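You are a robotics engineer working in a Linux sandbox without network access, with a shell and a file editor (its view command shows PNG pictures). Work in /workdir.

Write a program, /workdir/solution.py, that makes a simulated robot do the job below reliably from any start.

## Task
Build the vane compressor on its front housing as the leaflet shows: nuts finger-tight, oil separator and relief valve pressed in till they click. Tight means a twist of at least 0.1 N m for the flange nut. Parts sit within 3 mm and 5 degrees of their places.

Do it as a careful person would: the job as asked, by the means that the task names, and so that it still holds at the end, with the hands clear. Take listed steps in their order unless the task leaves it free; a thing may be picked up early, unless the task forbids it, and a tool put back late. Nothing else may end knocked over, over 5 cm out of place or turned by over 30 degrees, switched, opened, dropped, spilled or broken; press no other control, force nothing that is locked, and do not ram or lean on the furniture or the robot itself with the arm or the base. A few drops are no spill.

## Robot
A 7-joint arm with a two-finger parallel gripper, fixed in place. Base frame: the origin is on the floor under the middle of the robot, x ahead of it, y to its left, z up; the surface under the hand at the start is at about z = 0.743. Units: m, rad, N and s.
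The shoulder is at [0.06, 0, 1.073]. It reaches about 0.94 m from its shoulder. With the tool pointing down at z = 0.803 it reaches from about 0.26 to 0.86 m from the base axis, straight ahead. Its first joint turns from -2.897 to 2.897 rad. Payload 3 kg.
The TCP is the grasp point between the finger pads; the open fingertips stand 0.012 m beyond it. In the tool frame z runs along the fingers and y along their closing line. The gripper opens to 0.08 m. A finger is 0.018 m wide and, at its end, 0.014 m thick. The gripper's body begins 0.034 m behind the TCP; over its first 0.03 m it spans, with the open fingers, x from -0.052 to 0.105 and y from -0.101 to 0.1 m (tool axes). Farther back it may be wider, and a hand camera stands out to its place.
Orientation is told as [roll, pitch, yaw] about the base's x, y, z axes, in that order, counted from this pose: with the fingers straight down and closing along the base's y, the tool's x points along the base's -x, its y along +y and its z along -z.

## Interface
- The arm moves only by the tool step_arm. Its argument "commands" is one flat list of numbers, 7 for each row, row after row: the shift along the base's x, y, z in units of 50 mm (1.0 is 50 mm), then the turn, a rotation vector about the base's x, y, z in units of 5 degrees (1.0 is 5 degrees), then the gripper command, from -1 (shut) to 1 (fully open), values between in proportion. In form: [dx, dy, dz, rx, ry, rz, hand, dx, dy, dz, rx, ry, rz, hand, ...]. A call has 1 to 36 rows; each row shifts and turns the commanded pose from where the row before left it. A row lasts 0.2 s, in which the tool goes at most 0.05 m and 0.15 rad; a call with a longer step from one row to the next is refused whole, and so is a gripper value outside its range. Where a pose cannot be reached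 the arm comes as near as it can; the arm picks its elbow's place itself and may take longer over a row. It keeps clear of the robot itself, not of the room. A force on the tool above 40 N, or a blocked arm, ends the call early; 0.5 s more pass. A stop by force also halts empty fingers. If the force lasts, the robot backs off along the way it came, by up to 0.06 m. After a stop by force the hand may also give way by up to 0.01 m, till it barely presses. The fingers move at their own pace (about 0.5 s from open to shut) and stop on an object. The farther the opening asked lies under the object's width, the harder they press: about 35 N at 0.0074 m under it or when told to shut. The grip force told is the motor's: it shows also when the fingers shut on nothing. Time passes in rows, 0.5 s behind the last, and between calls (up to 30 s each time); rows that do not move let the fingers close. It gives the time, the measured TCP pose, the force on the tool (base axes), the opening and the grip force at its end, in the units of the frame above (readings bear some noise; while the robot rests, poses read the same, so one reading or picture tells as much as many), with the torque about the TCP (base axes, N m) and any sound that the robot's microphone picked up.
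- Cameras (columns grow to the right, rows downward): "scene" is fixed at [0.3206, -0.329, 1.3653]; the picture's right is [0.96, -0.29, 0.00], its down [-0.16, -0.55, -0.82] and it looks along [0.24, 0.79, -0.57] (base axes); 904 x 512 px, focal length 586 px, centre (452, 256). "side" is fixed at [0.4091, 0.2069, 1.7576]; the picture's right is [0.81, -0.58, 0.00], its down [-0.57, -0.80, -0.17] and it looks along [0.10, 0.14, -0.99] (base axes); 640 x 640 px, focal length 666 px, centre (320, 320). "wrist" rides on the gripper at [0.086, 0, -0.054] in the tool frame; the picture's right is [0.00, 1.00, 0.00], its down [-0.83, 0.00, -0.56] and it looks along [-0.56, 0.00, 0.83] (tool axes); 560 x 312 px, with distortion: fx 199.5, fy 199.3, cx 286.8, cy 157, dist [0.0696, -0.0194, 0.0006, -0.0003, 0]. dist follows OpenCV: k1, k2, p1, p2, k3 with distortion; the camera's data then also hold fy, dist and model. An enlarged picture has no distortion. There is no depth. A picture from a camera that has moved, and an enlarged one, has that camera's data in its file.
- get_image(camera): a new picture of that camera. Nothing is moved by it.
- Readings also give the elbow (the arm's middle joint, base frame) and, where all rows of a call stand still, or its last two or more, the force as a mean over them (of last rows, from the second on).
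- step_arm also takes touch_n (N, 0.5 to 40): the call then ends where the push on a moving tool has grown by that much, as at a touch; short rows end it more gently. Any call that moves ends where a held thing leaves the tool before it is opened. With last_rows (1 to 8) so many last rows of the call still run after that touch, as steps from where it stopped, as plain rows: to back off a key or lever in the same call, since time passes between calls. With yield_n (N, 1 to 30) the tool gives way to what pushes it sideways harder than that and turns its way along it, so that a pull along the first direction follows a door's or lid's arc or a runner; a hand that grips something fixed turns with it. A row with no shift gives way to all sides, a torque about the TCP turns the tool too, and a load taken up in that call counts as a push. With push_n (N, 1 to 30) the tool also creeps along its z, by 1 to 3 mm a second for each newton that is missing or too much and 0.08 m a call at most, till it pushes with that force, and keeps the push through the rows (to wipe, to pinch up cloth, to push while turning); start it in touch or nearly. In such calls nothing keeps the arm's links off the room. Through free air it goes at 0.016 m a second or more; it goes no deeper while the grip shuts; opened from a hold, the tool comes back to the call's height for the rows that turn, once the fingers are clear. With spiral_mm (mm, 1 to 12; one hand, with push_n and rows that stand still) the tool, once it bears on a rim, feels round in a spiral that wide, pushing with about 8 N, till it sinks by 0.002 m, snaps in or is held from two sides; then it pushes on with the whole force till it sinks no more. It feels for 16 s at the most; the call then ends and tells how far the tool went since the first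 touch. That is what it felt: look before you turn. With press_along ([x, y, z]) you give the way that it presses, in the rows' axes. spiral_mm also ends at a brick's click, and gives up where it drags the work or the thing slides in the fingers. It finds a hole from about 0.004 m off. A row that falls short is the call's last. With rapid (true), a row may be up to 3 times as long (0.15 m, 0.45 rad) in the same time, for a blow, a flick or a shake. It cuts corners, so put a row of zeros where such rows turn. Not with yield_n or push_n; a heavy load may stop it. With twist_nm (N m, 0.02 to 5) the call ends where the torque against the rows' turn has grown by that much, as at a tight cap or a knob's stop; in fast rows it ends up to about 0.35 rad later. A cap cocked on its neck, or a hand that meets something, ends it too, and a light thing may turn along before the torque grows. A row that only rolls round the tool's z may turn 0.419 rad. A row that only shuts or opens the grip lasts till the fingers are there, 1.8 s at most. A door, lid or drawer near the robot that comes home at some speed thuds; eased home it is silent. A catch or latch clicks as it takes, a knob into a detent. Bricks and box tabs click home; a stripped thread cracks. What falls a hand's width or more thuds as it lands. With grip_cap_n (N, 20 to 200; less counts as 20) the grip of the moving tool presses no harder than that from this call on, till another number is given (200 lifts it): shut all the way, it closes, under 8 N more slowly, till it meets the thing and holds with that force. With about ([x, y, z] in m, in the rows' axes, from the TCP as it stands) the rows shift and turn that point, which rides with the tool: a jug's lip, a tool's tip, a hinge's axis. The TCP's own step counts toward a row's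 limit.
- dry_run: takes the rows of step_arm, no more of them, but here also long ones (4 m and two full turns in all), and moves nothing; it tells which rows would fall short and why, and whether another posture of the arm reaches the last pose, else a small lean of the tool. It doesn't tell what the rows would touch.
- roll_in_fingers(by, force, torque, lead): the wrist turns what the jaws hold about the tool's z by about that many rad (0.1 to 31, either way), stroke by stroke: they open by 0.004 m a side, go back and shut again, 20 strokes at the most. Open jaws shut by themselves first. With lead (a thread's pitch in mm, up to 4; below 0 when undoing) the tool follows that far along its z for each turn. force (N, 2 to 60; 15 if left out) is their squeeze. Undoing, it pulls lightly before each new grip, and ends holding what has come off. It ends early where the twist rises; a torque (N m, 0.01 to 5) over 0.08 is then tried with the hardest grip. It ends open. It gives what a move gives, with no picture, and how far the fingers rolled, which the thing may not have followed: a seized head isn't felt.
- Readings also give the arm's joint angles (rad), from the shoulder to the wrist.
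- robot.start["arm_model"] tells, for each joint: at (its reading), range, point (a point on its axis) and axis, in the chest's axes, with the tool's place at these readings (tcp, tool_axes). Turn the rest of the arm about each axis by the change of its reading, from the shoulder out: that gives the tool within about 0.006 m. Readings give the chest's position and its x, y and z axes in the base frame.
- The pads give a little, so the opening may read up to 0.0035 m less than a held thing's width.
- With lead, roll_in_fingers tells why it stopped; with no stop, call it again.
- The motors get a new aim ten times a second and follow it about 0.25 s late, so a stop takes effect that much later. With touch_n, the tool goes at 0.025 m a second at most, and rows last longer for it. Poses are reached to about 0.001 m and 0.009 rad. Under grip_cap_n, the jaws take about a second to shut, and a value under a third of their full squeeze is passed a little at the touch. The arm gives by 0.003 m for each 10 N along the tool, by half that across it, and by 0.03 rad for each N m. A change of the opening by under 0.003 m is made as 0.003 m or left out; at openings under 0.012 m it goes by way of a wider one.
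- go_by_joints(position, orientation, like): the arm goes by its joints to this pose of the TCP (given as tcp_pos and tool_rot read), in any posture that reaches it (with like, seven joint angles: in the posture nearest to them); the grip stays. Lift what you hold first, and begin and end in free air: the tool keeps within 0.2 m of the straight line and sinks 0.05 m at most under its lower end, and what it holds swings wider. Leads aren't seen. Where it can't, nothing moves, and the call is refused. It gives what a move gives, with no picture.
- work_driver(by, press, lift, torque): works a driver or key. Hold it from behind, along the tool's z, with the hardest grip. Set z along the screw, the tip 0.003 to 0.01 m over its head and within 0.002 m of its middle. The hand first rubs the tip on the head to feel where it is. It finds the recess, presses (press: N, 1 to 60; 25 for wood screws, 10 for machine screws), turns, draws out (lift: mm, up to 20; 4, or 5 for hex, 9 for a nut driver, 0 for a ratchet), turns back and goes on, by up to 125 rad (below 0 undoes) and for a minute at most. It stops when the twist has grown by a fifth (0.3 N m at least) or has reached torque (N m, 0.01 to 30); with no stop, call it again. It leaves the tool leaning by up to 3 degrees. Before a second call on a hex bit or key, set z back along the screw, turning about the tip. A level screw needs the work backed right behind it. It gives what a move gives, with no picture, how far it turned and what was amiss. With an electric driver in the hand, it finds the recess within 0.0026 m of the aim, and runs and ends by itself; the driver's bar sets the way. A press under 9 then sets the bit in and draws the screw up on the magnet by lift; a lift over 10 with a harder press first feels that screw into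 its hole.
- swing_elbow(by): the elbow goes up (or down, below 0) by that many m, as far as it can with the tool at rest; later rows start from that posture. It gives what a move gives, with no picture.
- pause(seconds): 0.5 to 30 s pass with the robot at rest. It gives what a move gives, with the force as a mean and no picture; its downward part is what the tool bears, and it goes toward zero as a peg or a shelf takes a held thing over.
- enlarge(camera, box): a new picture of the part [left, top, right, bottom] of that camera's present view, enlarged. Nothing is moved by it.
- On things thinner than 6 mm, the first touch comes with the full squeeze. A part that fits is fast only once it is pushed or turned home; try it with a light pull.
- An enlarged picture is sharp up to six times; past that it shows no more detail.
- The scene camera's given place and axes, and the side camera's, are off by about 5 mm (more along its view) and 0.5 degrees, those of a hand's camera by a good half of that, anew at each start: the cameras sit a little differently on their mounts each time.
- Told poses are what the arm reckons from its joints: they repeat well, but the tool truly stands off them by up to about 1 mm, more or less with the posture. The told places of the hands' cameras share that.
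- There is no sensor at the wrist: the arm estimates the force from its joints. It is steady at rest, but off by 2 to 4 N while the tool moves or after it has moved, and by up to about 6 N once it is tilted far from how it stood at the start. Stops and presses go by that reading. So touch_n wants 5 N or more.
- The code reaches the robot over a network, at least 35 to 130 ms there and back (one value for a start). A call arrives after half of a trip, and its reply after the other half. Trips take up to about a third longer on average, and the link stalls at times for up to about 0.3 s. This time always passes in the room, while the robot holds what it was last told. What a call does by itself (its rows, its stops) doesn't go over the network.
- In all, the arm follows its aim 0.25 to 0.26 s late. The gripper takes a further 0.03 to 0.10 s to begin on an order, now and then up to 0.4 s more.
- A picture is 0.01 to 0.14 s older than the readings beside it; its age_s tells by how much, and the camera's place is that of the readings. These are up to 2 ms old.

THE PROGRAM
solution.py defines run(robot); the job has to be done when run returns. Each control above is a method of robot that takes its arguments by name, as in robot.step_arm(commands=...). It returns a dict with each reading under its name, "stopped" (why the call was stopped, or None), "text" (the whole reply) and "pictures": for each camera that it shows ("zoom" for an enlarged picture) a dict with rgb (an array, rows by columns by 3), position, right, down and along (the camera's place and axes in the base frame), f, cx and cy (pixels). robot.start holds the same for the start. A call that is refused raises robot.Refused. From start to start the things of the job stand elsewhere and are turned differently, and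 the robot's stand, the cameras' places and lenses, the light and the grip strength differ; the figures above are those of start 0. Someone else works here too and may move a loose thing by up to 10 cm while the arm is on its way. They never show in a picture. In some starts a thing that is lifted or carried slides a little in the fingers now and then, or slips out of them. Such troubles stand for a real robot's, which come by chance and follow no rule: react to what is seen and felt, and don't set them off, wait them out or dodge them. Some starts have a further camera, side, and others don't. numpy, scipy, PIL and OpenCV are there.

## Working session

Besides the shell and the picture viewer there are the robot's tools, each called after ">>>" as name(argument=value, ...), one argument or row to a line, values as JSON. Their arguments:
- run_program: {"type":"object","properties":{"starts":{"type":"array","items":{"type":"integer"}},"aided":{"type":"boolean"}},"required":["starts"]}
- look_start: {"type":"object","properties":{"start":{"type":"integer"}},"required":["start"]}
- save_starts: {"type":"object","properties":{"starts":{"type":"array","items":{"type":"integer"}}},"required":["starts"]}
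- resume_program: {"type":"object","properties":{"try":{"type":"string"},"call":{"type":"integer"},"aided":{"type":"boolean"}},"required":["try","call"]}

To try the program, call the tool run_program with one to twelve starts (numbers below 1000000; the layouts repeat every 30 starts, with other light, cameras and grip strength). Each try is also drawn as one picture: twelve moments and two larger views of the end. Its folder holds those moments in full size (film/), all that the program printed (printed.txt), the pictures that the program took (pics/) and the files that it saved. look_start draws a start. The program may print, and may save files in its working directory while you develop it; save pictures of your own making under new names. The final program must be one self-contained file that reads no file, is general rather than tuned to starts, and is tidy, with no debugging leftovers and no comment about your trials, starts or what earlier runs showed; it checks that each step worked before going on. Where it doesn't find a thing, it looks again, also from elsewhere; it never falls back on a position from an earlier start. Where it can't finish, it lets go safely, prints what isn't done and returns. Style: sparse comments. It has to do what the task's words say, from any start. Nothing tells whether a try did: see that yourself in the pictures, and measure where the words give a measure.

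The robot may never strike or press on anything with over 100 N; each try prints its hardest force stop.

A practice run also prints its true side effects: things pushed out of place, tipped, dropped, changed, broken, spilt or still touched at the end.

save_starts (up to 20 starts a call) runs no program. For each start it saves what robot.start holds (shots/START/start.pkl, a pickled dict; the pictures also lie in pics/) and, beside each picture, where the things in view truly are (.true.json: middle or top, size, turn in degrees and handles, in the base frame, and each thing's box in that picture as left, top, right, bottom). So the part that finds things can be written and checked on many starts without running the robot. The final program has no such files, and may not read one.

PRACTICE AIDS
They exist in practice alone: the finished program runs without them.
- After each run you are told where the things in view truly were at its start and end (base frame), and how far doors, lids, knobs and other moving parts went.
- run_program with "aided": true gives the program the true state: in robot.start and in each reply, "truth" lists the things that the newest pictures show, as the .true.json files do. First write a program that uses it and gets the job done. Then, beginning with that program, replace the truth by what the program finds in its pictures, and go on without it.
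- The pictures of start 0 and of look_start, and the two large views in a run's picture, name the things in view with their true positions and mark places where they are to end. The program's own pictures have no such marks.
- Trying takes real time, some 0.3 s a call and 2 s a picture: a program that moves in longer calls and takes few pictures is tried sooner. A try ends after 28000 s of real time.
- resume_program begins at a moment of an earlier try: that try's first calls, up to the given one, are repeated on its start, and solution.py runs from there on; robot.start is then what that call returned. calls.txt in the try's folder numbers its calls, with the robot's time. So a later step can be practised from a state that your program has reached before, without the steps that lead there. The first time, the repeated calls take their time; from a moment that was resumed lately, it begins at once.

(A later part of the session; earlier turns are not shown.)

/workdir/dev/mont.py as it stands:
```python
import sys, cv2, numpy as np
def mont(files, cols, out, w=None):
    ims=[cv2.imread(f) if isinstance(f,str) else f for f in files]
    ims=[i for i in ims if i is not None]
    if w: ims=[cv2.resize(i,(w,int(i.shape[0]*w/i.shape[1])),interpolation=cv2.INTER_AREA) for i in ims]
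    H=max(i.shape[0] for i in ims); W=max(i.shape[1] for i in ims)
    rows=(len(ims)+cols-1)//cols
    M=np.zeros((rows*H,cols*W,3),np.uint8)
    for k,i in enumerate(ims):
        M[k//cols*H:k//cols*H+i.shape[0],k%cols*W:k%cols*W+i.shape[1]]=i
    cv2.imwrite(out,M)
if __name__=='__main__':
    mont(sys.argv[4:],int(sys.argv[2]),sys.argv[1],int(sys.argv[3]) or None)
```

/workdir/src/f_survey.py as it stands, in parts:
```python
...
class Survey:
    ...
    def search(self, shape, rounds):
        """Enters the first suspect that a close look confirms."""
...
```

View /tmp/m.png

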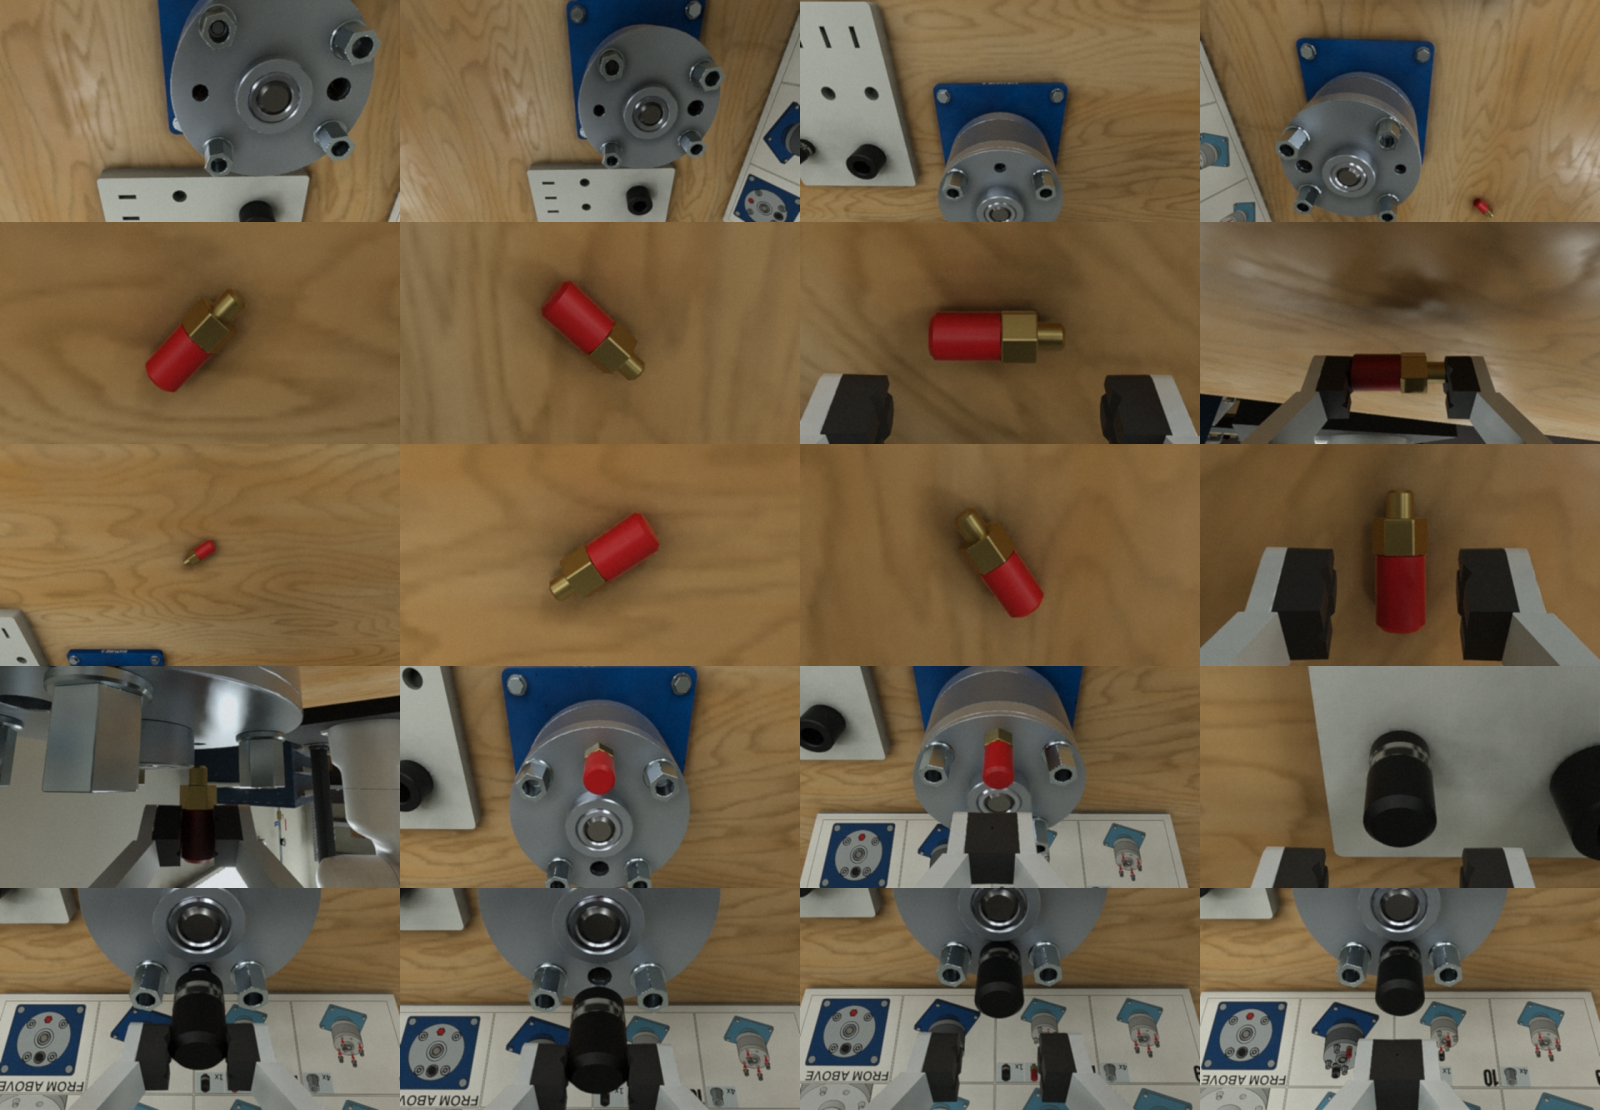

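View /tmp/m2.png

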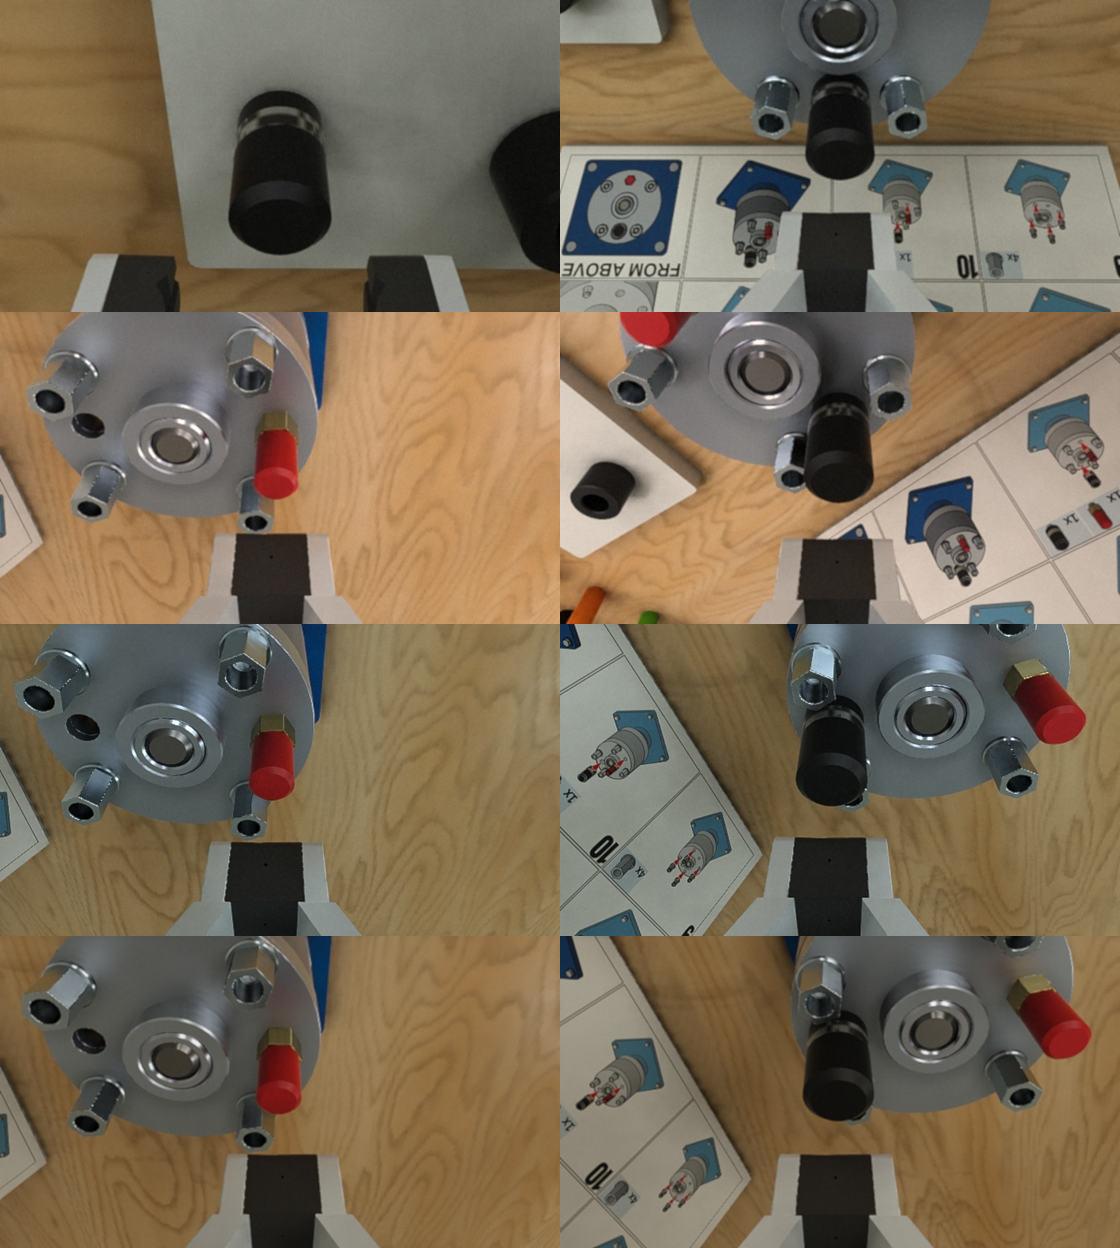

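```bash
cd /workdir && ls runs/036_start15/pics/*.png | tail -28 | head -8 | tr '\n' ' '; sed -n 640,690p runs/036_start15/calls.txt | tr '\n' ';'; cd dev; PYTHONPATH=.:$PYTHONPATH python3 mont.py /tmp/m.png 3 520 $(ls ../runs/036_start15/pics/*.png | tail -28 | head -6); cd ..; python3 - <<'E'
import glob,re
for f in sorted(glob.glob('runs/0[23]*/printed.txt')):
    s=open(f).read()
    for m in re.finditer(r'===== (relief valve|oil separator)(.*?)(?======|END)',s,re.S):
        L=m.group(2).split('\n'); out=[]; last=None
        for l in L:
            p=re.search(r'press (\S+) \S+ \[(.*?)\] (\S+)',l)
            if p: last=(p.group(2).split()[2],p.group(3))
            if 'heard snap' in l or 'heard click' in l: out.append(f'SNAP after {last}')
            for k in ('led in','eased in','felt in','pressed to'):
                q=re.search(k+r' (\S+)',l)
                if q: out.append(k.split()[0]+q.group(1))
        print(f[5:16],m.group(1)[:3],' '.join(out))
E
```

```text
runs/036_start15/pics/634_zoom.png runs/036_start15/pics/636_zoom.png runs/036_start15/pics/644_zoom.png runs/036_start15/pics/655_zoom.png runs/036_start15/pics/658_zoom.png runs/036_start15/pics/661_zoom.png runs/036_start15/pics/680_zoom.png runs/036_start15/pics/682_zoom.png 640 1097.1 s enlarge;641 1101.4 s step_arm;642 1101.4 s enlarge;643 1103.3 s dry_run;644 1106.6 s step_arm;645 1106.7 s enlarge;646 1107.8 s step_arm;647 1109.3 s step_arm;648 1110.3 s step_arm;649 1111.7 s step_arm;650 1113.3 s step_arm;651 1113.3 s dry_run;652 1119.7 s step_arm;653 1119.7 s enlarge;654 1121.2 s step_arm;655 1122.1 s step_arm;656 1123.1 s step_arm;657 1124.4 s step_arm;658 1125.7 s step_arm;659 1127.2 s step_arm;660 1127.3 s dry_run;661 1129.0 s step_arm;662 1136.6 s step_arm;663 1136.6 s enlarge;664 1139.3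 s step_arm;665 1139.3 s enlarge;666 1143.5 s step_arm;667 1143.5 s enlarge;668 1144.5 s dry_run;669 1144.5 s dry_run;670 1144.6 s dry_run;671 1148.7 s step_arm;672 1148.8 s enlarge;673 1149.8 s step_arm;674 1151.8 s step_arm;675 1152.7 s step_arm;676 1153.6 s step_arm;677 1155.2 s step_arm;678 1155.4 s dry_run;679 1162.0 s step_arm;680 1162.0 s enlarge;681 1163.3 s step_arm;682 1164.2 s step_arm;683 1165.2 s step_arm;684 1166.2 s step_arm;685 1167.1 s step_arm;686 1168.8 s step_arm;687 1170.0 s step_arm;688 1171.1 s step_arm;689 1172.3 s step_arm;690 1173.4 s step_arm;021_start2/ rel led0.6 eased1.3 led1.5 eased2.2 felt2.4 led1.4 eased2.6 felt2.0 led2.3 eased2.0 led2.7 eased2.6 felt2.4 led0.6 eased2.3 felt2.3 led0.7 eased2.7 led2.3 eased2.0 felt1.8 led1.0 eased2.5 felt2.5 led0.9 eased3.1 SNAP after ('4.3', '0.0') pressed0.2
021_start2/ oil led5.2 SNAP after ('15.2', '22.0')
023_start12 rel led0.5 eased1.3 SNAP after ('18.9', '12.9') pressed-0.2
023_start12 oil led7.0 SNAP after ('13.', '21.0') pressed0.2
023_start4/ rel led1.8 SNAP after ('10.8', '13.2') pressed-0.0
023_start4/ oil led6.7 SNAP after ('17.3', '21.9') pressed0.1
023_start5/ rel led1.6 SNAP after ('13.', '13.2') pressed-0.1
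023_start5/ oil led6.8 SNAP after ('16.', '22.0') pressed-0.1
024_start0/ rel led1.4 SNAP after ('13.2', '13.0') pressed-0.3
024_start0/ oil led6.5 SNAP after ('18.4', '22.1') pressed-0.2
024_start11 rel led2.3 SNAP after ('14.5', '12.6') pressed-1.5
024_start11 oil led7.2 SNAP after ('10.9', '21.6') pressed-1.4
024_start3/ rel led1.1 eased2.3 SNAP after ('15.6', '12.8') pressed0.1
024_start3/ oil led4.4 SNAP after ('13.', '0.0') pressed0.3
025_start6/ rel led-0.7 led1.8 SNAP after ('13.9', '0.0') pressed0.1
025_start6/ oil led6.6 SNAP after ('10.8', '0.0') pressed-0.1
026_start1/ rel led1.1 eased2.0 SNAP after ('16.', '13.0') pressed-0.1
026_start1/ oil led0.0 led6.9 SNAP after ('3.5', '20.8') pressed0.0
027_start8/ rel led0.0 led-0.1 eased-0.1 led1.4 SNAP after ('14.7', '12.3') pressed0.4
027_start8/ oil led6.7 SNAP after ('18.', '0.0') pressed0.4
029_start10 rel led0.3 led-0.1 eased0.2 led-0.2 eased0.1 felt-0.3 led-1.7 eased-1.7 felt-0.2 led-0.4 led0.8 eased0.5 led0.6 eased0.4 felt0.6 led-0.3 eased-0.3 felt1.3 SNAP after ('17.8', '0.0') pressed1.1
029_start10 oil led-0.7 led6.7 SNAP after ('17.9', '20.9') pressed-0.2
029_start7/ rel led-0.6 led0.9 eased0.9 led1.2 eased1.5 SNAP after ('19.6', '0.0') pressed0.4
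029_start7/ oil led6.4 SNAP after ('19.6', '20.7') pressed0.1
029_start9/ rel led0.4 led1.6 SNAP after ('17.4', '12.5') pressed-0.3
029_start9/ oil led0.3 led4.1 SNAP after ('14.4', '20.9') pressed0.4
030_start32 rel led1.3 SNAP after ('14.2', '13.0') pressed0.1
030_start32 oil led6.6 SNAP after ('16.5', '0.0') pressed0.1
030_start34 rel led-0.8 led0.9 eased1.2 SNAP after ('14.4', '12.8') pressed0.1
030_start34 oil led4.3 SNAP after ('11.4', '0.0') pressed-0.0
031_start35 rel led1.4 SNAP after ('16.', '12.9') pressed0.0
031_start35 oil led6.7 SNAP after ('10.3', '22.1') pressed0.2
031_start37 rel led3.1 SNAP after ('6.4', '13.0') pressed-0.3
031_start37 oil led6.5 SNAP after ('17.6', '0.0') pressed0.0
031_start38 rel led0.3 eased2.2 SNAP after ('16.4', '12.9') pressed-0.1
031_start38 oil led6.8 SNAP after ('20.', '22.0') pressed-0.1
032_start39 rel led2.4 SNAP after ('16.5', '12.8') pressed0.2
032_start39 oil led6.3 SNAP after ('19.7', '22.1') pressed-0.0
032_start40 rel led1.6 SNAP after ('16.8', '12.9') pressed-0.3
032_start40 oil led6.5 SNAP after ('18.3', '0.0') pressed-0.1
032_start41 rel led1.8 SNAP after ('16.6', '12.9') pressed-0.1
032_start41 oil led4.7 SNAP after ('7.9', '0.0') pressed0.0
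034_start42 rel led1.2 SNAP after ('16.3', '12.9') pressed0.1
034_start42 oil led1.2 eased6.3 SNAP after ('17.3', '0.0') pressed0.1
034_start43 rel led0.7 eased0.7 led0.9 eased0.9 felt3.8 SNAP after ('16.9', '12.9') pressed-0.0
034_start43 oil led6.6 SNAP after ('17.4', '0.0') pressed-0.1
034_start44 rel led2.2 SNAP after ('13.', '12.9') pressed0.1
034_start44 oil led6.6 SNAP after ('17.3', '22.1') pressed0.2
034_start66 rel led1.7 SNAP after ('17.4', '12.8') pressed-0.0
034_start66 oil led7.2 SNAP after ('12.', '22.0') pressed0.1
```

View /tmp/m.png

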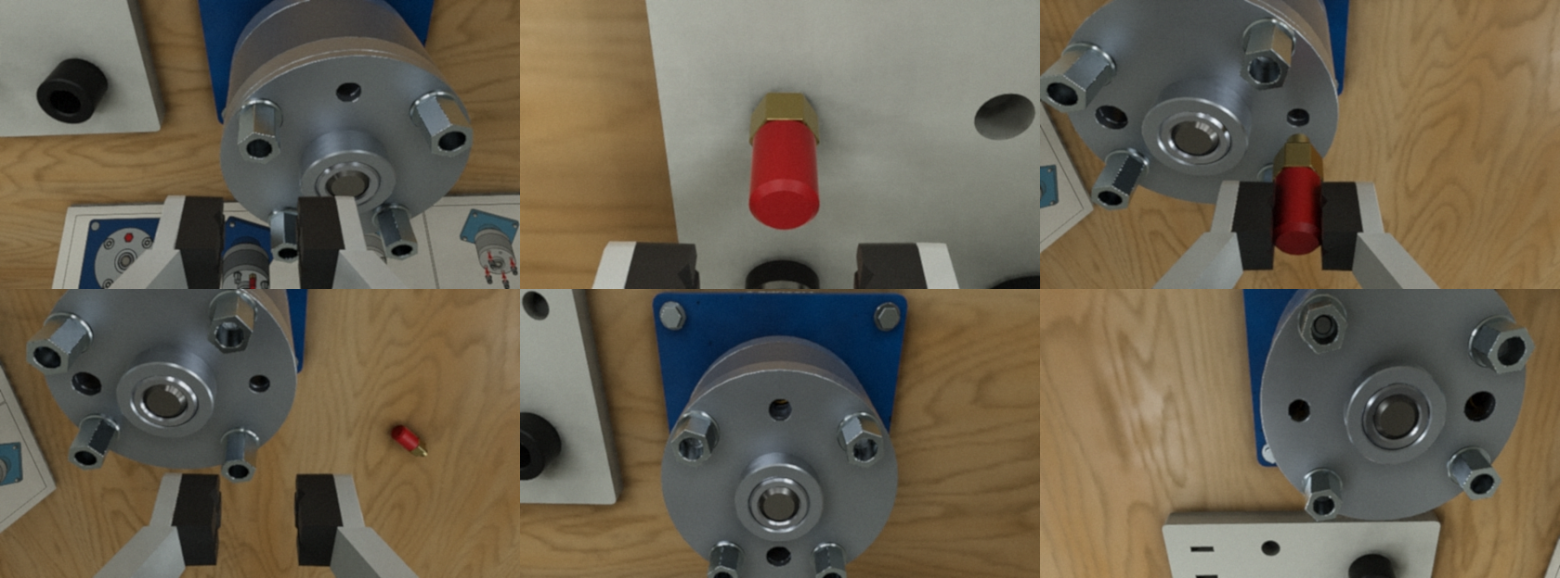

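```bash
cd /workdir && sed -n 594,640p runs/036_start15/calls.txt | awk '{printf "%s %s +%.1f; ", $1, $4, $2-p; p=$2}'; echo; for r in 034_start44 031_start37 029_start10; do echo "## $r"; awk '/===== relief/,/===== oil/' runs/$r/printed.txt | grep -v "drift\|raised\|<" | cut -c1-130 | head -70; done
```

```text
594 step_arm +1025.8; 595 step_arm +2.2; 596 step_arm +1.1; 597 step_arm +1.2; 598 step_arm +1.1; 599 step_arm +1.2; 600 step_arm +1.3; 601 step_arm +1.4; 602 step_arm +1.6; 603 enlarge +0.1; 604 step_arm +2.0; 605 step_arm +3.7; 606 enlarge +0.0; 607 dry_run +0.6; 608 step_arm +3.7; 609 enlarge +0.1; 610 step_arm +3.4; 611 step_arm +1.2; 612 step_arm +1.1; 613 step_arm +1.2; 614 step_arm +1.1; 615 step_arm +1.2; 616 step_arm +1.1; 617 step_arm +1.2; 618 step_arm +1.1; 619 step_arm +1.2; 620 step_arm +1.1; 621 step_arm +1.2; 622 step_arm +1.1; 623 step_arm +1.5; 624 step_arm +1.6; 625 step_arm +1.4; 626 step_arm +2.9; 627 enlarge +0.1; 628 step_arm +4.0; 629 enlarge +0.0; 630 dry_run +0.4; 631 step_arm +6.2; 632 step_arm +0.7; 633 enlarge +0.1; 634 enlarge +0.3; 635 step_arm +4.5; 636 enlarge +0.1; 637 step_arm +3.8; 638 enlarge +0.1; 639 step_arm +5.0; 640 enlarge +0.1; 
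## 034_start44
[1324s #608] ===== relief valve 16 1046.5
[1327s #608] plan 0.45 Seat True part (234.2,29.8,-52.0) yaw 93.0 tilt 0.0 grasp (0.0,0.0,35.5) yaw 0.0 tilt 0.0 28 lean 0 strain 
[1331s #610]   recheck 0.67 [-0.62  0.73 -0.  ] 0.1
[1333s #613]   settled 0 [0.37 0.04 0.2 ] [ 0.01 -0.4  -0.17]
[1334s #614]   gripped 12.9 38.0 [ 0.4  2.1 -0.1]
[1347s #617]   in hand 0.46 [ 0.    0.21 -1.59]
[1347s #617]   grasp now 0.63(2.1,0.2,-2.8)0.7deg
[1359s #619]   settled 1 [-0.21  0.42  0.72] [ 0.38 -0.21  0.1 ]
[1372s #620]   led in 2.2 of 8.0 True [0.6 0.3 2.8] [-0.21  0.12]
[1372s #620]   press 0.0 0.0 [0.6 0.3 2.8] 12.9
[1378s #621]   press -1.0 4.0 [-1.2  0.8 10. ] 12.9
[1384s #622]   press -2.7 5.8 [-1.8  2.5 13. ] 12.9
[1392s #623] heard snap
[1392s #623]   press -6.5 4.7 [-1.   1.3 12.9] 12.9
[1399s #624]   press -6.5 7.4 [-0.6  2.4 17. ] 12.9
[1411s #628]   gauge [0.58 0.92 0.93] (1.2,0.2,-0.0) yaw -3.6 tilt 0.0
[1411s #628]   gauged 0.58 0.0
[1414s #630]   press 0.0 -0.5 [2.3 0.9 0.6] 0.0
[1421s #631]   press 0.1 4.6 [ 0.1  3.3 10.6] 0.0
[1427s #632]   press 0.0 9.5 [-4.4  3.8 21.1] 0.0
[1434s #633]   press -0.3 12.1 [-3.2  4.5 26.7] 0.0
[1441s #634]   press -0.3 13.4 [-4.9  2.8 29. ] 0.0
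[1447s #635]   press -0.4 14.3 [-0.8  2.9 29.9] 0.0
[1457s #636]   pressed to 0.1
[1461s #638]   gauge [0.63 0.94 0.94] (-0.1,0.0,-0.0) yaw -2.2 tilt 0.0
[1461s #638]   gauged 0.63 0.0
[1461s #638] checkpoint 17 [-0.494, 0.279, 0.358, 2.114, -0.14, 0.771, -1.592]
[1461s #638] ===== oil separator 17 1090.1
## 031_start37
[1464s #624] ===== relief valve 16 1054.5
[1467s #624] plan 0.45 Seat True part (239.5,-31.7,-52.0) yaw 90.0 tilt 0.0 grasp (0.0,0.0,35.5) yaw 0.0 tilt 0.0 28 lean 0 strain
[1471s #626]   recheck 0.63 [-0.55  0.1  -0.  ] -0.3
[1473s #629]   settled 0 [-0.14  0.18  0.2 ] [ 0.13 -0.15  0.12]
[1475s #630]   gripped 13.0 31.1 [ 1.8 -0.5  1.4]
[1489s #633]   in hand 0.46 [ 0.   -0.09  0.2 ]
[1489s #633]   grasp now 0.64(1.6,-0.1,-0.6)0.5deg
[1497s #634]   settled 0 [-0.13  0.04  0.09] [0.04 0.3  0.77]
[1511s #635]   led in 3.1 of 8.0 True [ 2.6 -0.5 -0.3] [0.27 0.24]
[1511s #635]   press 0.0 0.0 [ 2.6 -0.5 -0.3] 13.0
[1516s #636]   press -0.7 4.3 [-0.3 -1.3  6.4] 13.0
[1521s #637] heard snap
[1521s #637]   press -4.7 4.9 [ 2.7 -2.8 12.5] 13.0
[1526s #638]   press -5.4 7.0 [-0.8 -5.1 15.4] 13.0
[1531s #639]   press -5.5 8.8 [ 2.  -3.8 17.8] 13.0
[1543s #643]   gauge [0.49 0.87 0.93] (1.2,0.4,-0.0) yaw 63.2 tilt 0.0
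[1543s #643]   gauged 0.49 0.0
[1546s #645]   press 0.0 -0.5 [-2.1 -1.9  2.4] 0.0
[1550s #646]   press -0.3 4.2 [-3.1 -2.5 11.9] 0.0
[1556s #647]   press -0.4 9.1 [-5.  -5.1 21.1] 0.0
[1561s #648]   press -0.4 12.0 [-6.3 -6.7 26.7] 0.0
[1566s #649]   press -0.8 12.9 [-2.6 -3.3 27.6] 0.0
[1572s #650]   press -0.8 13.9 [-3.  -3.8 29.5] 0.0
[1580s #651]   pressed to -0.3
[1584s #653]   gauge [0.51 0.95 0.93] (0.4,0.1,-0.0) yaw -1.6 tilt 0.0
[1584s #653]   gauged 0.51 0.0
[1584s #653] checkpoint 17 [0.421, 0.524, 0.459, 1.766, -0.283, 0.915, -1.278]
[1584s #653] ===== oil separator 17 1098.0
## 029_start10
[1747s #879] ===== relief valve 16 1491.7
[1750s #879] plan 0.45 Seat True part (237.3,13.3,-52.0) yaw 95.6 tilt 0.0 grasp (0.0,0.0,35.5) yaw 0.0 tilt 0.0 28 lean 0 strain 
[1753s #881]   recheck 0.7 [-0.36  0.58 -0.  ] 0.5
[1757s #885]   settled 1 [-0.51 -0.5  -0.71] [-0.2   0.03 -0.23]
[1758s #886]   gripped 12.9 32.5 [-0.7  1.4 -0.2]
[1762s #889] ODD test drop
dropped for the test
[1768s #894]   suspects [(0.53, '(228.5,-0.2,-36.9) yaw 36.4 tilt 90.0'), (0.4, '(398.6,42.6,-54.9) yaw 36.4 tilt 90.0'), (0.33, '
[1772s #896]   confirm relief valve [0.54] (228.5,-0.2,-36.8) yaw -3.1 tilt 90.0
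[1776s #898]   confirm relief valve [0.56] (228.5,-0.1,-36.8) yaw -3.0 tilt 90.0
[1780s #899] plan 5.58 Spot False part (228.5,-0.1,-36.8) yaw -3.0 tilt 90.0 grasp (-1.3,8.7,19.0) yaw 20.0 tilt 90.0 52.0 lean 7 
[1785s #901]   recheck 0.69 [ 0.04 -0.14 -0.  ] -0.2
[1789s #905]   settled 1 [-0.56 -0.37 -0.3 ] [-0.13  0.57  0.16]
[1790s #906]   gripped 37.2 32.2 [-1.8  0.8  0.5]
[1800s #910]   in hand 0.5 [ 0.   -0.13  0.15]
[1800s #910]   grasp now 0.64(1.4,-0.2,-0.3)5.1deg
[1803s #913]   in hand 0.62 [-0.    0.22 -0.05]
[1804s #914]   settled 0 [ 0.22 -0.42 -0.54] [-0.78  0.32 -0.11]
[1806s #915]   led in 0.3 of 0.0 False [-1.6  0.4  2.6] [ 0.35 -0.38]
[1812s #921]   suspects [(0.51, '(229.5,-169.8,-54.9) yaw 36.5 tilt 90.0'), (0.3, '(282.4,-188.6,-54.9) yaw 36.4 tilt 90.0'), (0.1
[1814s #923]   confirm relief valve [0.6] (229.5,-170.0,-54.8) yaw -109.8 tilt 90.0
[1818s #925]   confirm relief valve [0.61] (229.6,-170.1,-54.9) yaw -109.4 tilt 90.0
[1820s #927] plan 3.33 Seat True part (229.6,-170.1,-54.9) yaw -109.4 tilt 90.0 grasp (-9.3,0.0,27.1) yaw 0.0 tilt 45.0 28 lean 45
[1826s #931]   recheck 0.59 [ 0.04 -0.03  0.  ] -0.0
[1829s #935]   settled 1 [-0.1   0.12 -0.36] [ 0.06  0.33 -0.02]
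[1830s #936]   gripped 12.9 32.6 [-0.7 -1.1 -0.1]
[1852s #941]   in hand 0.18 [-0.   -0.17 -2.19]
[1853s #941]   grasp now 0.18(-0.0,-0.2,-2.2)0.0deg
[1874s #944]   settled 2 [-0.12 -0.39 -0.33] [-0.13  0.17 -0.59]
[1883s #945]   led in -0.1 of 2.2 False [-2.7  2.2  8.1] [-0.07 -0.37]
[1883s #945]   press 0.0 3.0 [-2.7  2.2  8.1] 12.9
[1889s #946]   press -0.4 2.8 [-3.1  2.4 10.1] 12.9
[1895s #947]   press -0.4 2.8 [-3.1  2.3  9.9] 12.9
[1899s #948]   eased in 0.2
[1908s #951]   in hand 0.18 [-0.   -0.15 -1.67]
[1908s #951]   grasp now 0.18(-0.0,-0.1,-1.7)0.0deg
[1920s #952]   settled 0 [-0.35 -0.33 -0.49] [ 0.47  0.27 -0.54]
[1929s #953]   led in -0.2 of 2.2 False [-2.  -0.8  8.3] [-0.01 -0.32]
[1929s #953]   press 0.0 3.1 [-2.  -0.8  8.3] 12.9
[1935s #954]   press -0.4 2.9 [-2.3  0.2 11.5] 12.9
[1940s #955]   press -0.4 2.9 [-2.4  0.2 11.4] 12.9
[1945s #956]   eased in 0.1
[1969s #957] spiral  allow a turn about the tool's z of: [5.061, -1.571]
the tool went since the first touch: [0.0022, -0.0004, 0.0005]
chest position: [0.0002, 0.0, 1.0731]
chest axes: [[1.0, 0.0, 0.0], [0.0, 1.0, 0.0], [0.0, 0.0, 1.0]]
stopped in row 2: it sank and bears again, or is held from two sides; the commanded pose is now the measured one
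[1969s #957]   felt in -0.3 [-0.37 -0.86 -3.21]
[1977s #960]   in hand 0.14 [-0.    0.54 -1.84]
[1978s #960]   grasp now 0.14(-0.0,0.5,-1.8)0.0deg
[1993s #962]   settled 1 [-0.4  -0.52  0.01] [ 0.05  0.55 -0.25]
[2001s #963]   led in -1.7 of 2.2 True [-0.7  1.5  1. ] [-0.37 -0.39]
[2001s #963]   press 0.0 0.0 [-0.7  1.5  1. ] 12.9
[2006s #964]   press 0.0 2.4 [-1.8  1.6  6. ] 12.9
[2011s #965]   press 0.0 3.4 [-2.3  1.7  8.6] 12.9
[2015s #966]   eased in -1.7
[2049s #967] spiral  turn about the tool's z of: [5.061, -1.571]
the tool went since the first touch: [0.0011, -0.0011, -0.0016]
chest position: [0.0001, 0.0, 1.0731]
chest axes: [[1.0, 0.0, 0.0001], [0.0, 1.0, 0.0], [-0.0001, 0.0, 1.0]]
stopped in row 2: it sank and bears again, or is held from two sides; the commanded pose is now the measured one
[2049s #967]   felt in -0.2 [-0.45  0.22 -2.91]
[2063s #970]   in hand 0.38 [-0.   -0.13 -3.67]
[2063s #970]   grasp now 0.59(-1.0,-0.2,-0.4)2.5deg
[2066s #973]   settled 2 [ 0.18 -0.44  0.28] [0.27 0.05 0.06]
[2068s #974]   led in -0.4 of 0.0 False [-1.3  2.2  3.6] [ 0.23 -0.27]
[2074s #980]   suspects [(0.48, '(267.4,-177.2,-54.9) yaw 36.4 tilt 90.0'), (0.36, '(216.3,-157.1,-54.9) yaw 36.4 tilt 90.0'), (0.
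[2076s #982]   confirm relief valve [0.6] (267.6,-177.6,-54.8) yaw -111.9 tilt 90.0
[2080s #984]   confirm relief valve [0.58] (267.6,-177.6,-54.8) yaw -112.4 tilt 90.0
[2081s #986] plan 3.06 Seat True part (267.6,-177.6,-54.8) yaw -112.4 tilt 90.0 grasp (-9.3,0.0,27.1) yaw 0.0 tilt 45.0 22 lean 45
```

```bash
cd /workdir && for r in 025_start6 029_start7; do echo "## $r"; awk '/===== relief/,/===== oil/' runs/$r/printed.txt | grep -v "drift\|raised\|<\|settled\|confirm\|suspects" | cut -c1-150 | tail -34 | head -27; done; grep -h -A7 "===== relief" runs/03*/printed.txt >/dev/null; for r in runs/03[0-4]*; do awk '/===== relief/,/===== oil/' $r/printed.txt | grep "in hand\|grasp now\|led in" | head -3 | sed 's/^\[[^]]*\] *//' | cut -c1-45 | tr '\n' '|'; echo; done; cd dev; PYTHONPATH=.:$PYTHONPATH python3 - <<'E'
import cv2,glob,numpy as np
a=cv2.imread('../runs/036_start15/pics/644_zoom.png')
ims=[a]
for s in (16,17,18):
    fs=sorted(glob.glob(f'../runs/036_start{s}/pics/*.png')); ims.append(cv2.imread(fs[-7]))
cv2.imwrite('/tmp/m.png',np.hstack([cv2.resize(i[90:300,215:345],None,fx=3,fy=3,interpolation=cv2.INTER_CUBIC) for i in ims]))
E
```

```text
## 025_start6
dropped for the test
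[3253s #994] plan 6.21 Spot False part (323.3,-136.8,-54.9) yaw 151.9 tilt 90.0 grasp (-5.6,7.8,19.0) yaw -10.0 tilt 90.0 46.0 lean 40 strain 0
[3257s #997]   recheck 0.64 [-0.07 -0.02  0.  ] -0.4
[3263s #1002]   gripped 37.1 40.2 [-2.2 -1.3  2.2]
[3275s #1006]   in hand 0.57 [ 0.    0.41 -1.25] [ 0. -0.  0.]
[3275s #1006]   in hand 0.57 [ 0.13  0.38 -1.38] [ 0.   -1.14  0.  ]
[3275s #1006]   grasp now 0.57(0.0,0.4,-1.3)0.0deg
[3279s #1008]   led in -0.7 of 0.0 False [-2.1  0.   5.5] [-0.5   0.33]
[3299s #1019] plan 2.64 Seat True part (-55.2,-171.2,-54.9) yaw 152.0 tilt 90.0 grasp (-9.3,0.0,27.1) yaw 0.0 tilt 45.0 28 lean 45 strain 0
[3303s #1022]   recheck 0.66 [-0.1  -0.19  0.  ] -0.2
[3310s #1028]   gripped 12.8 40.1 [ 0.3 -1.2  4. ]
[3330s #1032]   in hand 0.59 [-0.    0.17 -0.79] [ 0. -0. -0.]
[3330s #1032]   in hand 0.73 [ 0.33  0.19 -0.66] [ 0.   -2.71 -0.  ]
[3373s #1035]   in hand 0.18 [-0.    0.16 -0.27] [ 0. -0.  0.]
[3373s #1035]   in hand 0.21 [ 0.19  0.25 -0.16] [ 0.   -4.71  0.  ]
[3374s #1035]   grasp now 0.18(-0.0,0.2,-0.3)0.0deg
[3399s #1038]   led in 1.8 of 2.2 False [-1.  -0.2  5.1] [-0.21 -0.56]
[3399s #1038]   press 0.0 1.1 [-1.  -0.2  5.1] 12.8
[3407s #1039]   press -1.3 4.8 [-2.6 -0.1 13.1] 12.8
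[3414s #1040]   press -2.1 6.6 [-3.7  0.1 17.9] 12.8
[3422s #1041]   press -2.4 7.5 [-0.6 -0.9 19.9] 12.8
[3429s #1042]   press -2.4 8.1 [-0.6 -1.  19.9] 12.8
[3435s #1043]   press -2.7 8.8 [-1.1 -0.7 22.1] 12.8
[3442s #1044]   press -2.7 8.8 [-0.9 -0.7 22.3] 12.8
[3469s #1051]   gauge [0.56 0.98 0.99] (0.1,2.0,0.0) yaw 2.0 tilt 0.0
[3469s #1051]   gauged 0.56 0.0
[3475s #1053]   press 0.0 0.0 [-1.7  0.2  2.9] 0.0
## 029_start7
[1912s #961]   led in -0.6 of 0.0 False [-1.2 -2.2  4.4] [ 0.72 -0.66]
[1924s #970] ODD unwinding [-1.812, 0.773, 2.457, 2.548, -0.483, 1.274, 0.496]
[1934s #975] plan 2.79 Seat True part (194.0,-234.5,-54.9) yaw 75.3 tilt 90.0 grasp (-9.3,0.0,38.1) yaw 0.0 tilt 45.0 28 lean 45 strain 0
[1937s #978]   recheck 0.71 [ 0.17 -0.19 -0.  ] -0.2
[1940s #982]   gripped 12.6 32.0 [-0.3 -0.8  1.4]
[1954s #986]   in hand 0.59 [ 0.   -0.14  0.12]
[1975s #989]   led in 0.9 of 8.0 True [-1.2 -1.1  7.2] [ 0.31 -0.39]
[1975s #989]   press 0.0 0.0 [-1.2 -1.1  7.2] 12.6
[1980s #990]   press 0.0 0.5 [-1.3 -1.2  8.2] 12.6
[1983s #991]   eased in 0.9
[1990s #994]   in hand 0.63 [ 0.    0.1  -0.38]
[2019s #999]   led in 1.2 of 8.0 True [-0.3 -2.7  6.4] [0.01 0.29]
[2019s #999]   press 0.0 0.0 [-0.3 -2.7  6.4] 12.6
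[2024s #1000]   press -0.2 0.6 [-1.  -3.3  9.6] 12.6
[2027s #1001]   eased in 1.5
[2027s #1001]   press 0.0 -0.1 [-0.4 -2.4  7.4] 12.6
[2031s #1002]   press -0.5 3.7 [-2.2 -3.6 14.6] 12.6
[2036s #1003]   press -1.6 4.8 [-2.4 -3.9 16.2] 12.6
[2042s #1004]   press -2.5 5.6 [-3.  -4.  18.5] 12.6
[2047s #1005]   press -2.8 6.3 [-1.7 -4.  20.2] 12.6
[2053s #1006]   press -2.9 6.7 [-1.5 -2.6 20.1] 12.6
[2067s #1013]   gauge [0.62 0.99 0.99] (0.1,1.8,0.0) yaw 55.6 tilt 0.0
[2067s #1013]   gauged 0.62 0.0
[2072s #1015]   press 0.0 0.0 [-0.4 -3.4  2.7] 0.0
[2077s #1016]   press -0.1 4.9 [-1.3 -3.6 11.2] 0.0
[2082s #1017]   press -0.1 9.9 [-1.4 -3.9 19.6] 0.0
[2088s #1018] heard snap

in hand 0.53 [ 0.   -0.05 -0.15]|led in 1.3 of 8.0 True [-0.1 -0.5  2.1] [0.28|

in hand 0.5 [ 0.   -0.03  0.77]|led in -0.8 of 0.0 False [-2.  -1.1  3.6] [ 0|in hand 0.57 [-0.   -0.1  -2.04]|
in hand 0.49 [ 0.   -0.2   0.47]|grasp now 0.67(1.5,-0.2,-0.3)0.8deg|led in 1.4 of 8.0 True [-0.9 -3.1  1.5] [ 0.1|

in hand 0.46 [ 0.   -0.09  0.2 ]|grasp now 0.64(1.6,-0.1,-0.6)0.5deg|led in 3.1 of 8.0 True [ 2.6 -0.5 -0.3] [0.27|
in hand 0.63 [ 0.    0.33 -0.58]|led in 0.3 of 8.0 True [-2.1 -0.9 -0.5] [-0.4|

in hand 0.56 [0.   0.19 0.16]|led in 2.4 of 8.0 True [-0.4  2.   1.1] [-0.4|
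in hand 0.51 [ 0.   -0.19 -0.13]|led in 1.6 of 8.0 True [-0.4  0.6  2.9] [ 0.1|
in hand 0.49 [0.   0.15 0.3 ]|grasp now 0.67(1.9,0.0,-0.8)0.7deg|led in 1.8 of 8.0 True [-1.4 -0.3  2.6] [-0.0|

in hand 0.53 [0.   0.14 0.15]|led in 1.2 of 8.0 True [ 1.7 -1.   1.3] [ 0.2|
in hand 0.48 [0.   0.18 0.51]|grasp now 0.70(1.7,0.1,-0.5)0.4deg|led in 0.7 of 8.0 True [ 1.3  0.9 -0.7] [ 1.0|
in hand 0.46 [ 0.    0.21 -1.59]|grasp now 0.63(2.1,0.2,-2.8)0.7deg|led in 2.2 of 8.0 True [0.6 0.3 2.8] [-0.21  |
in hand 0.5 [ 0.   -0.41  0.  ]|led in 1.7 of 8.0 True [-1.3  2.   2.5] [0.24|
```

View /tmp/m.png

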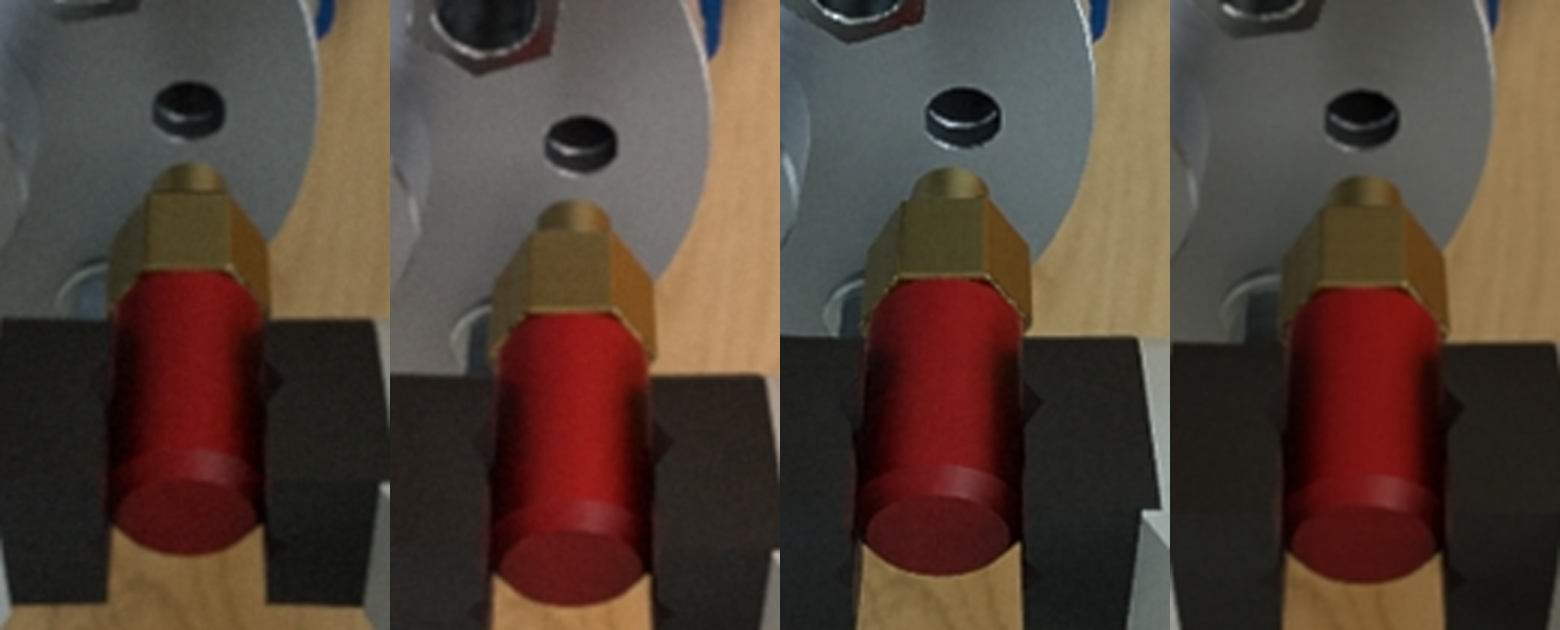

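```bash
cd /workdir/dev && cp ../solution.py /tmp/final_keep.py && cat lib.py | head -40; sed -n 1,25p t10.py; cat t36.py | head -30
```

```text
import os
os.environ['OMP_NUM_THREADS']=os.environ['OPENBLAS_NUM_THREADS']='1'
import glob, json, sys, time, pickle
sys.path.insert(0,'/workdir/dev')
for _f in sorted(glob.glob('/workdir/src/*.py')): exec(compile(open(_f).read(),_f,'exec'))
from mont import mont
np.set_printoptions(suppress=True,linewidth=200,precision=2)
def load(fn,cam=None):
    d=json.load(open(fn[:-4]+'.json')); d['rgb']=cv2.imread(fn)[...,::-1].copy(); v=View(d,cam or Camera(d)); v.fn=fn; return v
def draw(v,items,k=1,screens=(),text=''):
    im=cv2.resize(np.clip(v.rgb[...,::-1],0,255).astype(np.uint8),None,fx=k,fy=k,interpolation=cv2.INTER_CUBIC)
    for i,(shape,pose) in enumerate(items):
        e,s=v.features(shape,pose,screens)
        for u in v.trace(e,pose)[1]: cv2.circle(im,tuple(int(x) for x in np.clip(((u+.5)*k-.5)*16,-1e6,1e6)),9,[(0,255,0),(255,0,255),(255,255,0),(0,0,255)][i%4],-1,cv2.LINE_AA,4)
    if text: cv2.putText(im,text,(4,16),0,.5,(0,0,0),3); cv2.putText(im,text,(4,16),0,.5,(0,255,255),1)
    return im
def desc(p): return f"({p[0,3]:.1f},{p[1,3]:.1f},{p[2,3]:.1f}) yaw {heading(p[:,0])/DEG:.1f} tilt {np.arccos(np.clip(p[2,2],-1,1))/DEG:.1f}"
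M0=shift(1.1,-1.41,3.76)@turn(-np.array([.12,.08,.49])*.01)
def truth(n):
    out={}
    for f in glob.glob(f'/workdir/shots/{n}/pics/*.true.json'):
        for t in json.load(open(f))['things']: out[(t['name'],tuple(t['centre']))]=t
    return list(out.values())
CAM=np.array([[0,-0.8266,-0.5628,84.77],[1,0,0,-.3],[0,-0.5628,0.8266,-55.2],[0,0,0,1]])
def wload(fn,mount,gap=80):
    v=load(fn,mount); v.tool=v.told@inv(CAM); v.screens=fingers(v.tool,gap); return v
def survey_views(n):
    d=sorted(glob.glob(f'/workdir/runs/01[34]_start{n}'))[-1]; mount=load(sorted(glob.glob(d+'/pics/*zoom.png'))[12]).camera
    vs=[wload(f,mount) for f in sorted(glob.glob(d+'/pics/*zoom.png'))]
    k=8 if '013' in d else 7
    return load(d+'/pics/000_scene.png'),mount,vs[:k],[v for v in vs[k:] if v.f>260],[v for v in vs[k:] if v.f<=260]
def tune(make,p,steps,cases,slack,rounds=2,mounts=False,screens=lambda c:(),spread=1):
    base=make(**p)
    def mk(q):
        s=make(**q); s.__dict__['skin']=base.skin; return s
    def sc(s):
        tot=np.zeros(2)
        for c in cases:
            for v in c[1]:
                e,_=v.features(s,c[0],screens(c))
from lib import *
SH={s.name:s for s in list(globals().values()) if isinstance(s,Shape)}
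class FA:
    aim=tool_pose([400,0,1100],0); held=None
    def fails_at(s,t): return False
    def reaches(s,t): return True
def mk(n):
    th,cl,T=pickle.load(open(f'/tmp/bench{n}.pkl','rb'))
    B=Builder.__new__(Builder); b=B.bench=Bench(); b.table=T; b.clutter=cl
    for nm,p,l in th: b.add(SH[nm],p,l)
    B.arm=FA(); B.survey=Survey(B.arm,b); B.survey.housing=b.things[0]; B.survey.tray=b.things[2]; B.survey.leaflet=b.things[1]; B.planner=Planner(B.arm,b)
    return B
def ck(run,done):
    c=pickle.load(open(glob.glob(f'/workdir/runs/{run}*/ck{done:02d}.pkl')[0],'rb'))
    B=Builder.__new__(Builder); b=B.bench=Bench(); b.table=c['table']; b.clutter=np.array(c['clutter'],float).reshape(-1,3)
    for nm,p,l,sb in c['things']: b.things.append(Thing(SH[nm],np.array(p),l))
    B.last_seen={}; B.detours=0; B.arm=FA(); B.arm.aim=np.array(c['aim']); B.survey=Survey(B.arm,b); B.survey.housing=b.things[0]; B.survey.tray=b.things[2]; B.survey.leaflet=b.things[1]; B.planner=Planner(B.arm,b)
    fitted={t.shape:t for t in b.things if not t.loose}
    def seat(k):
        shape,host,local,mouth,depths,guide=STEPS[k]
        return Seat(shape,fitted[host],local,mouth,depths,fitted[guide])
    return B,seat
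def pl(B,part,seat):
    t=time.time()
    try: plan=B.choose_plan(seat); part=plan.part
from lib import *
import re
rng=np.random.default_rng(int(sys.argv[1]))
def locate(pose,view,reach,turns=(0,)):
    stances=[shift(z=pose[2,3]+z)@spin(heading(pose[:3,0])+a) for z,a in lattice(np.arange(-15,16,5),turns)]
    return best_of(detect(HOUSING,view,stances,pose[:3,3],reach,LEVEL))
def new(pose,views,cam):
    found=[(v,*locate(pose,v,30)) for v in views]
    found=[(v,p) for v,s,p in found if s>0.4]
    A=np.vstack([np.c_[-v.pose[:3,:3],np.eye(3)] for v,p in found]+[0.1*np.eye(3,6)])
    b=np.concatenate([p[:3,3] for v,p in found]+[np.zeros(3)])
    x=np.linalg.lstsq(A,b,rcond=None)[0]
    cam.mount=cam.mount@shift(*x[:3]); pose=placed(pose,x[3:])
    for spread in (3,1.5,1): pose=refine(HOUSING,pose,views,LEVEL,spread=spread,camera=cam)
    return pose,len(found)
def old(pose,views,cam):
    for spread in (4,2,1): pose=refine(HOUSING,pose,views,LEVEL,spread=spread,camera=cam)
    return pose,0
for run in sys.argv[2:]:
  for d in sorted(glob.glob(f'/workdir/runs/{run}*')):
    t=open(d+'/printed.txt').read(); m=re.search(r'#(\d+)\] calibrated \((.*?),(.*?),(.*?)\) yaw (\S+)',t)
    fs=[f for f in sorted(glob.glob(d+'/pics/*zoom.png'),key=lambda f:int(os.path.basename(f).split('_')[0]))][:len(re.search(r'calibrated.*\[(.*?)\]\n',t)[1].split())]
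    P=shift(*map(float,m.groups()[1:4]))@spin(float(m[5])*DEG); out=[]
    cam=load(fs[0]).camera; views=[load(f,cam) for f in fs]
    for k in range(3):
        M=shift(*rng.normal(0,4,3)*(k>0))@turn(rng.normal(0,.005,3)*(k>0)); o=[]
        for fn in (old,new):
            cam.mount=M; t0=time.time(); p,n=fn(locate(P,views[0],45,(-.05,0,.05))[1],views,cam)
            o.append(f'{min(match(HOUSING,p,[v]) for v in views):.2f}/{p[2,3]-P[2,3]:.1f}')
        out.append('>'.join(o)+f' n{n}')
```

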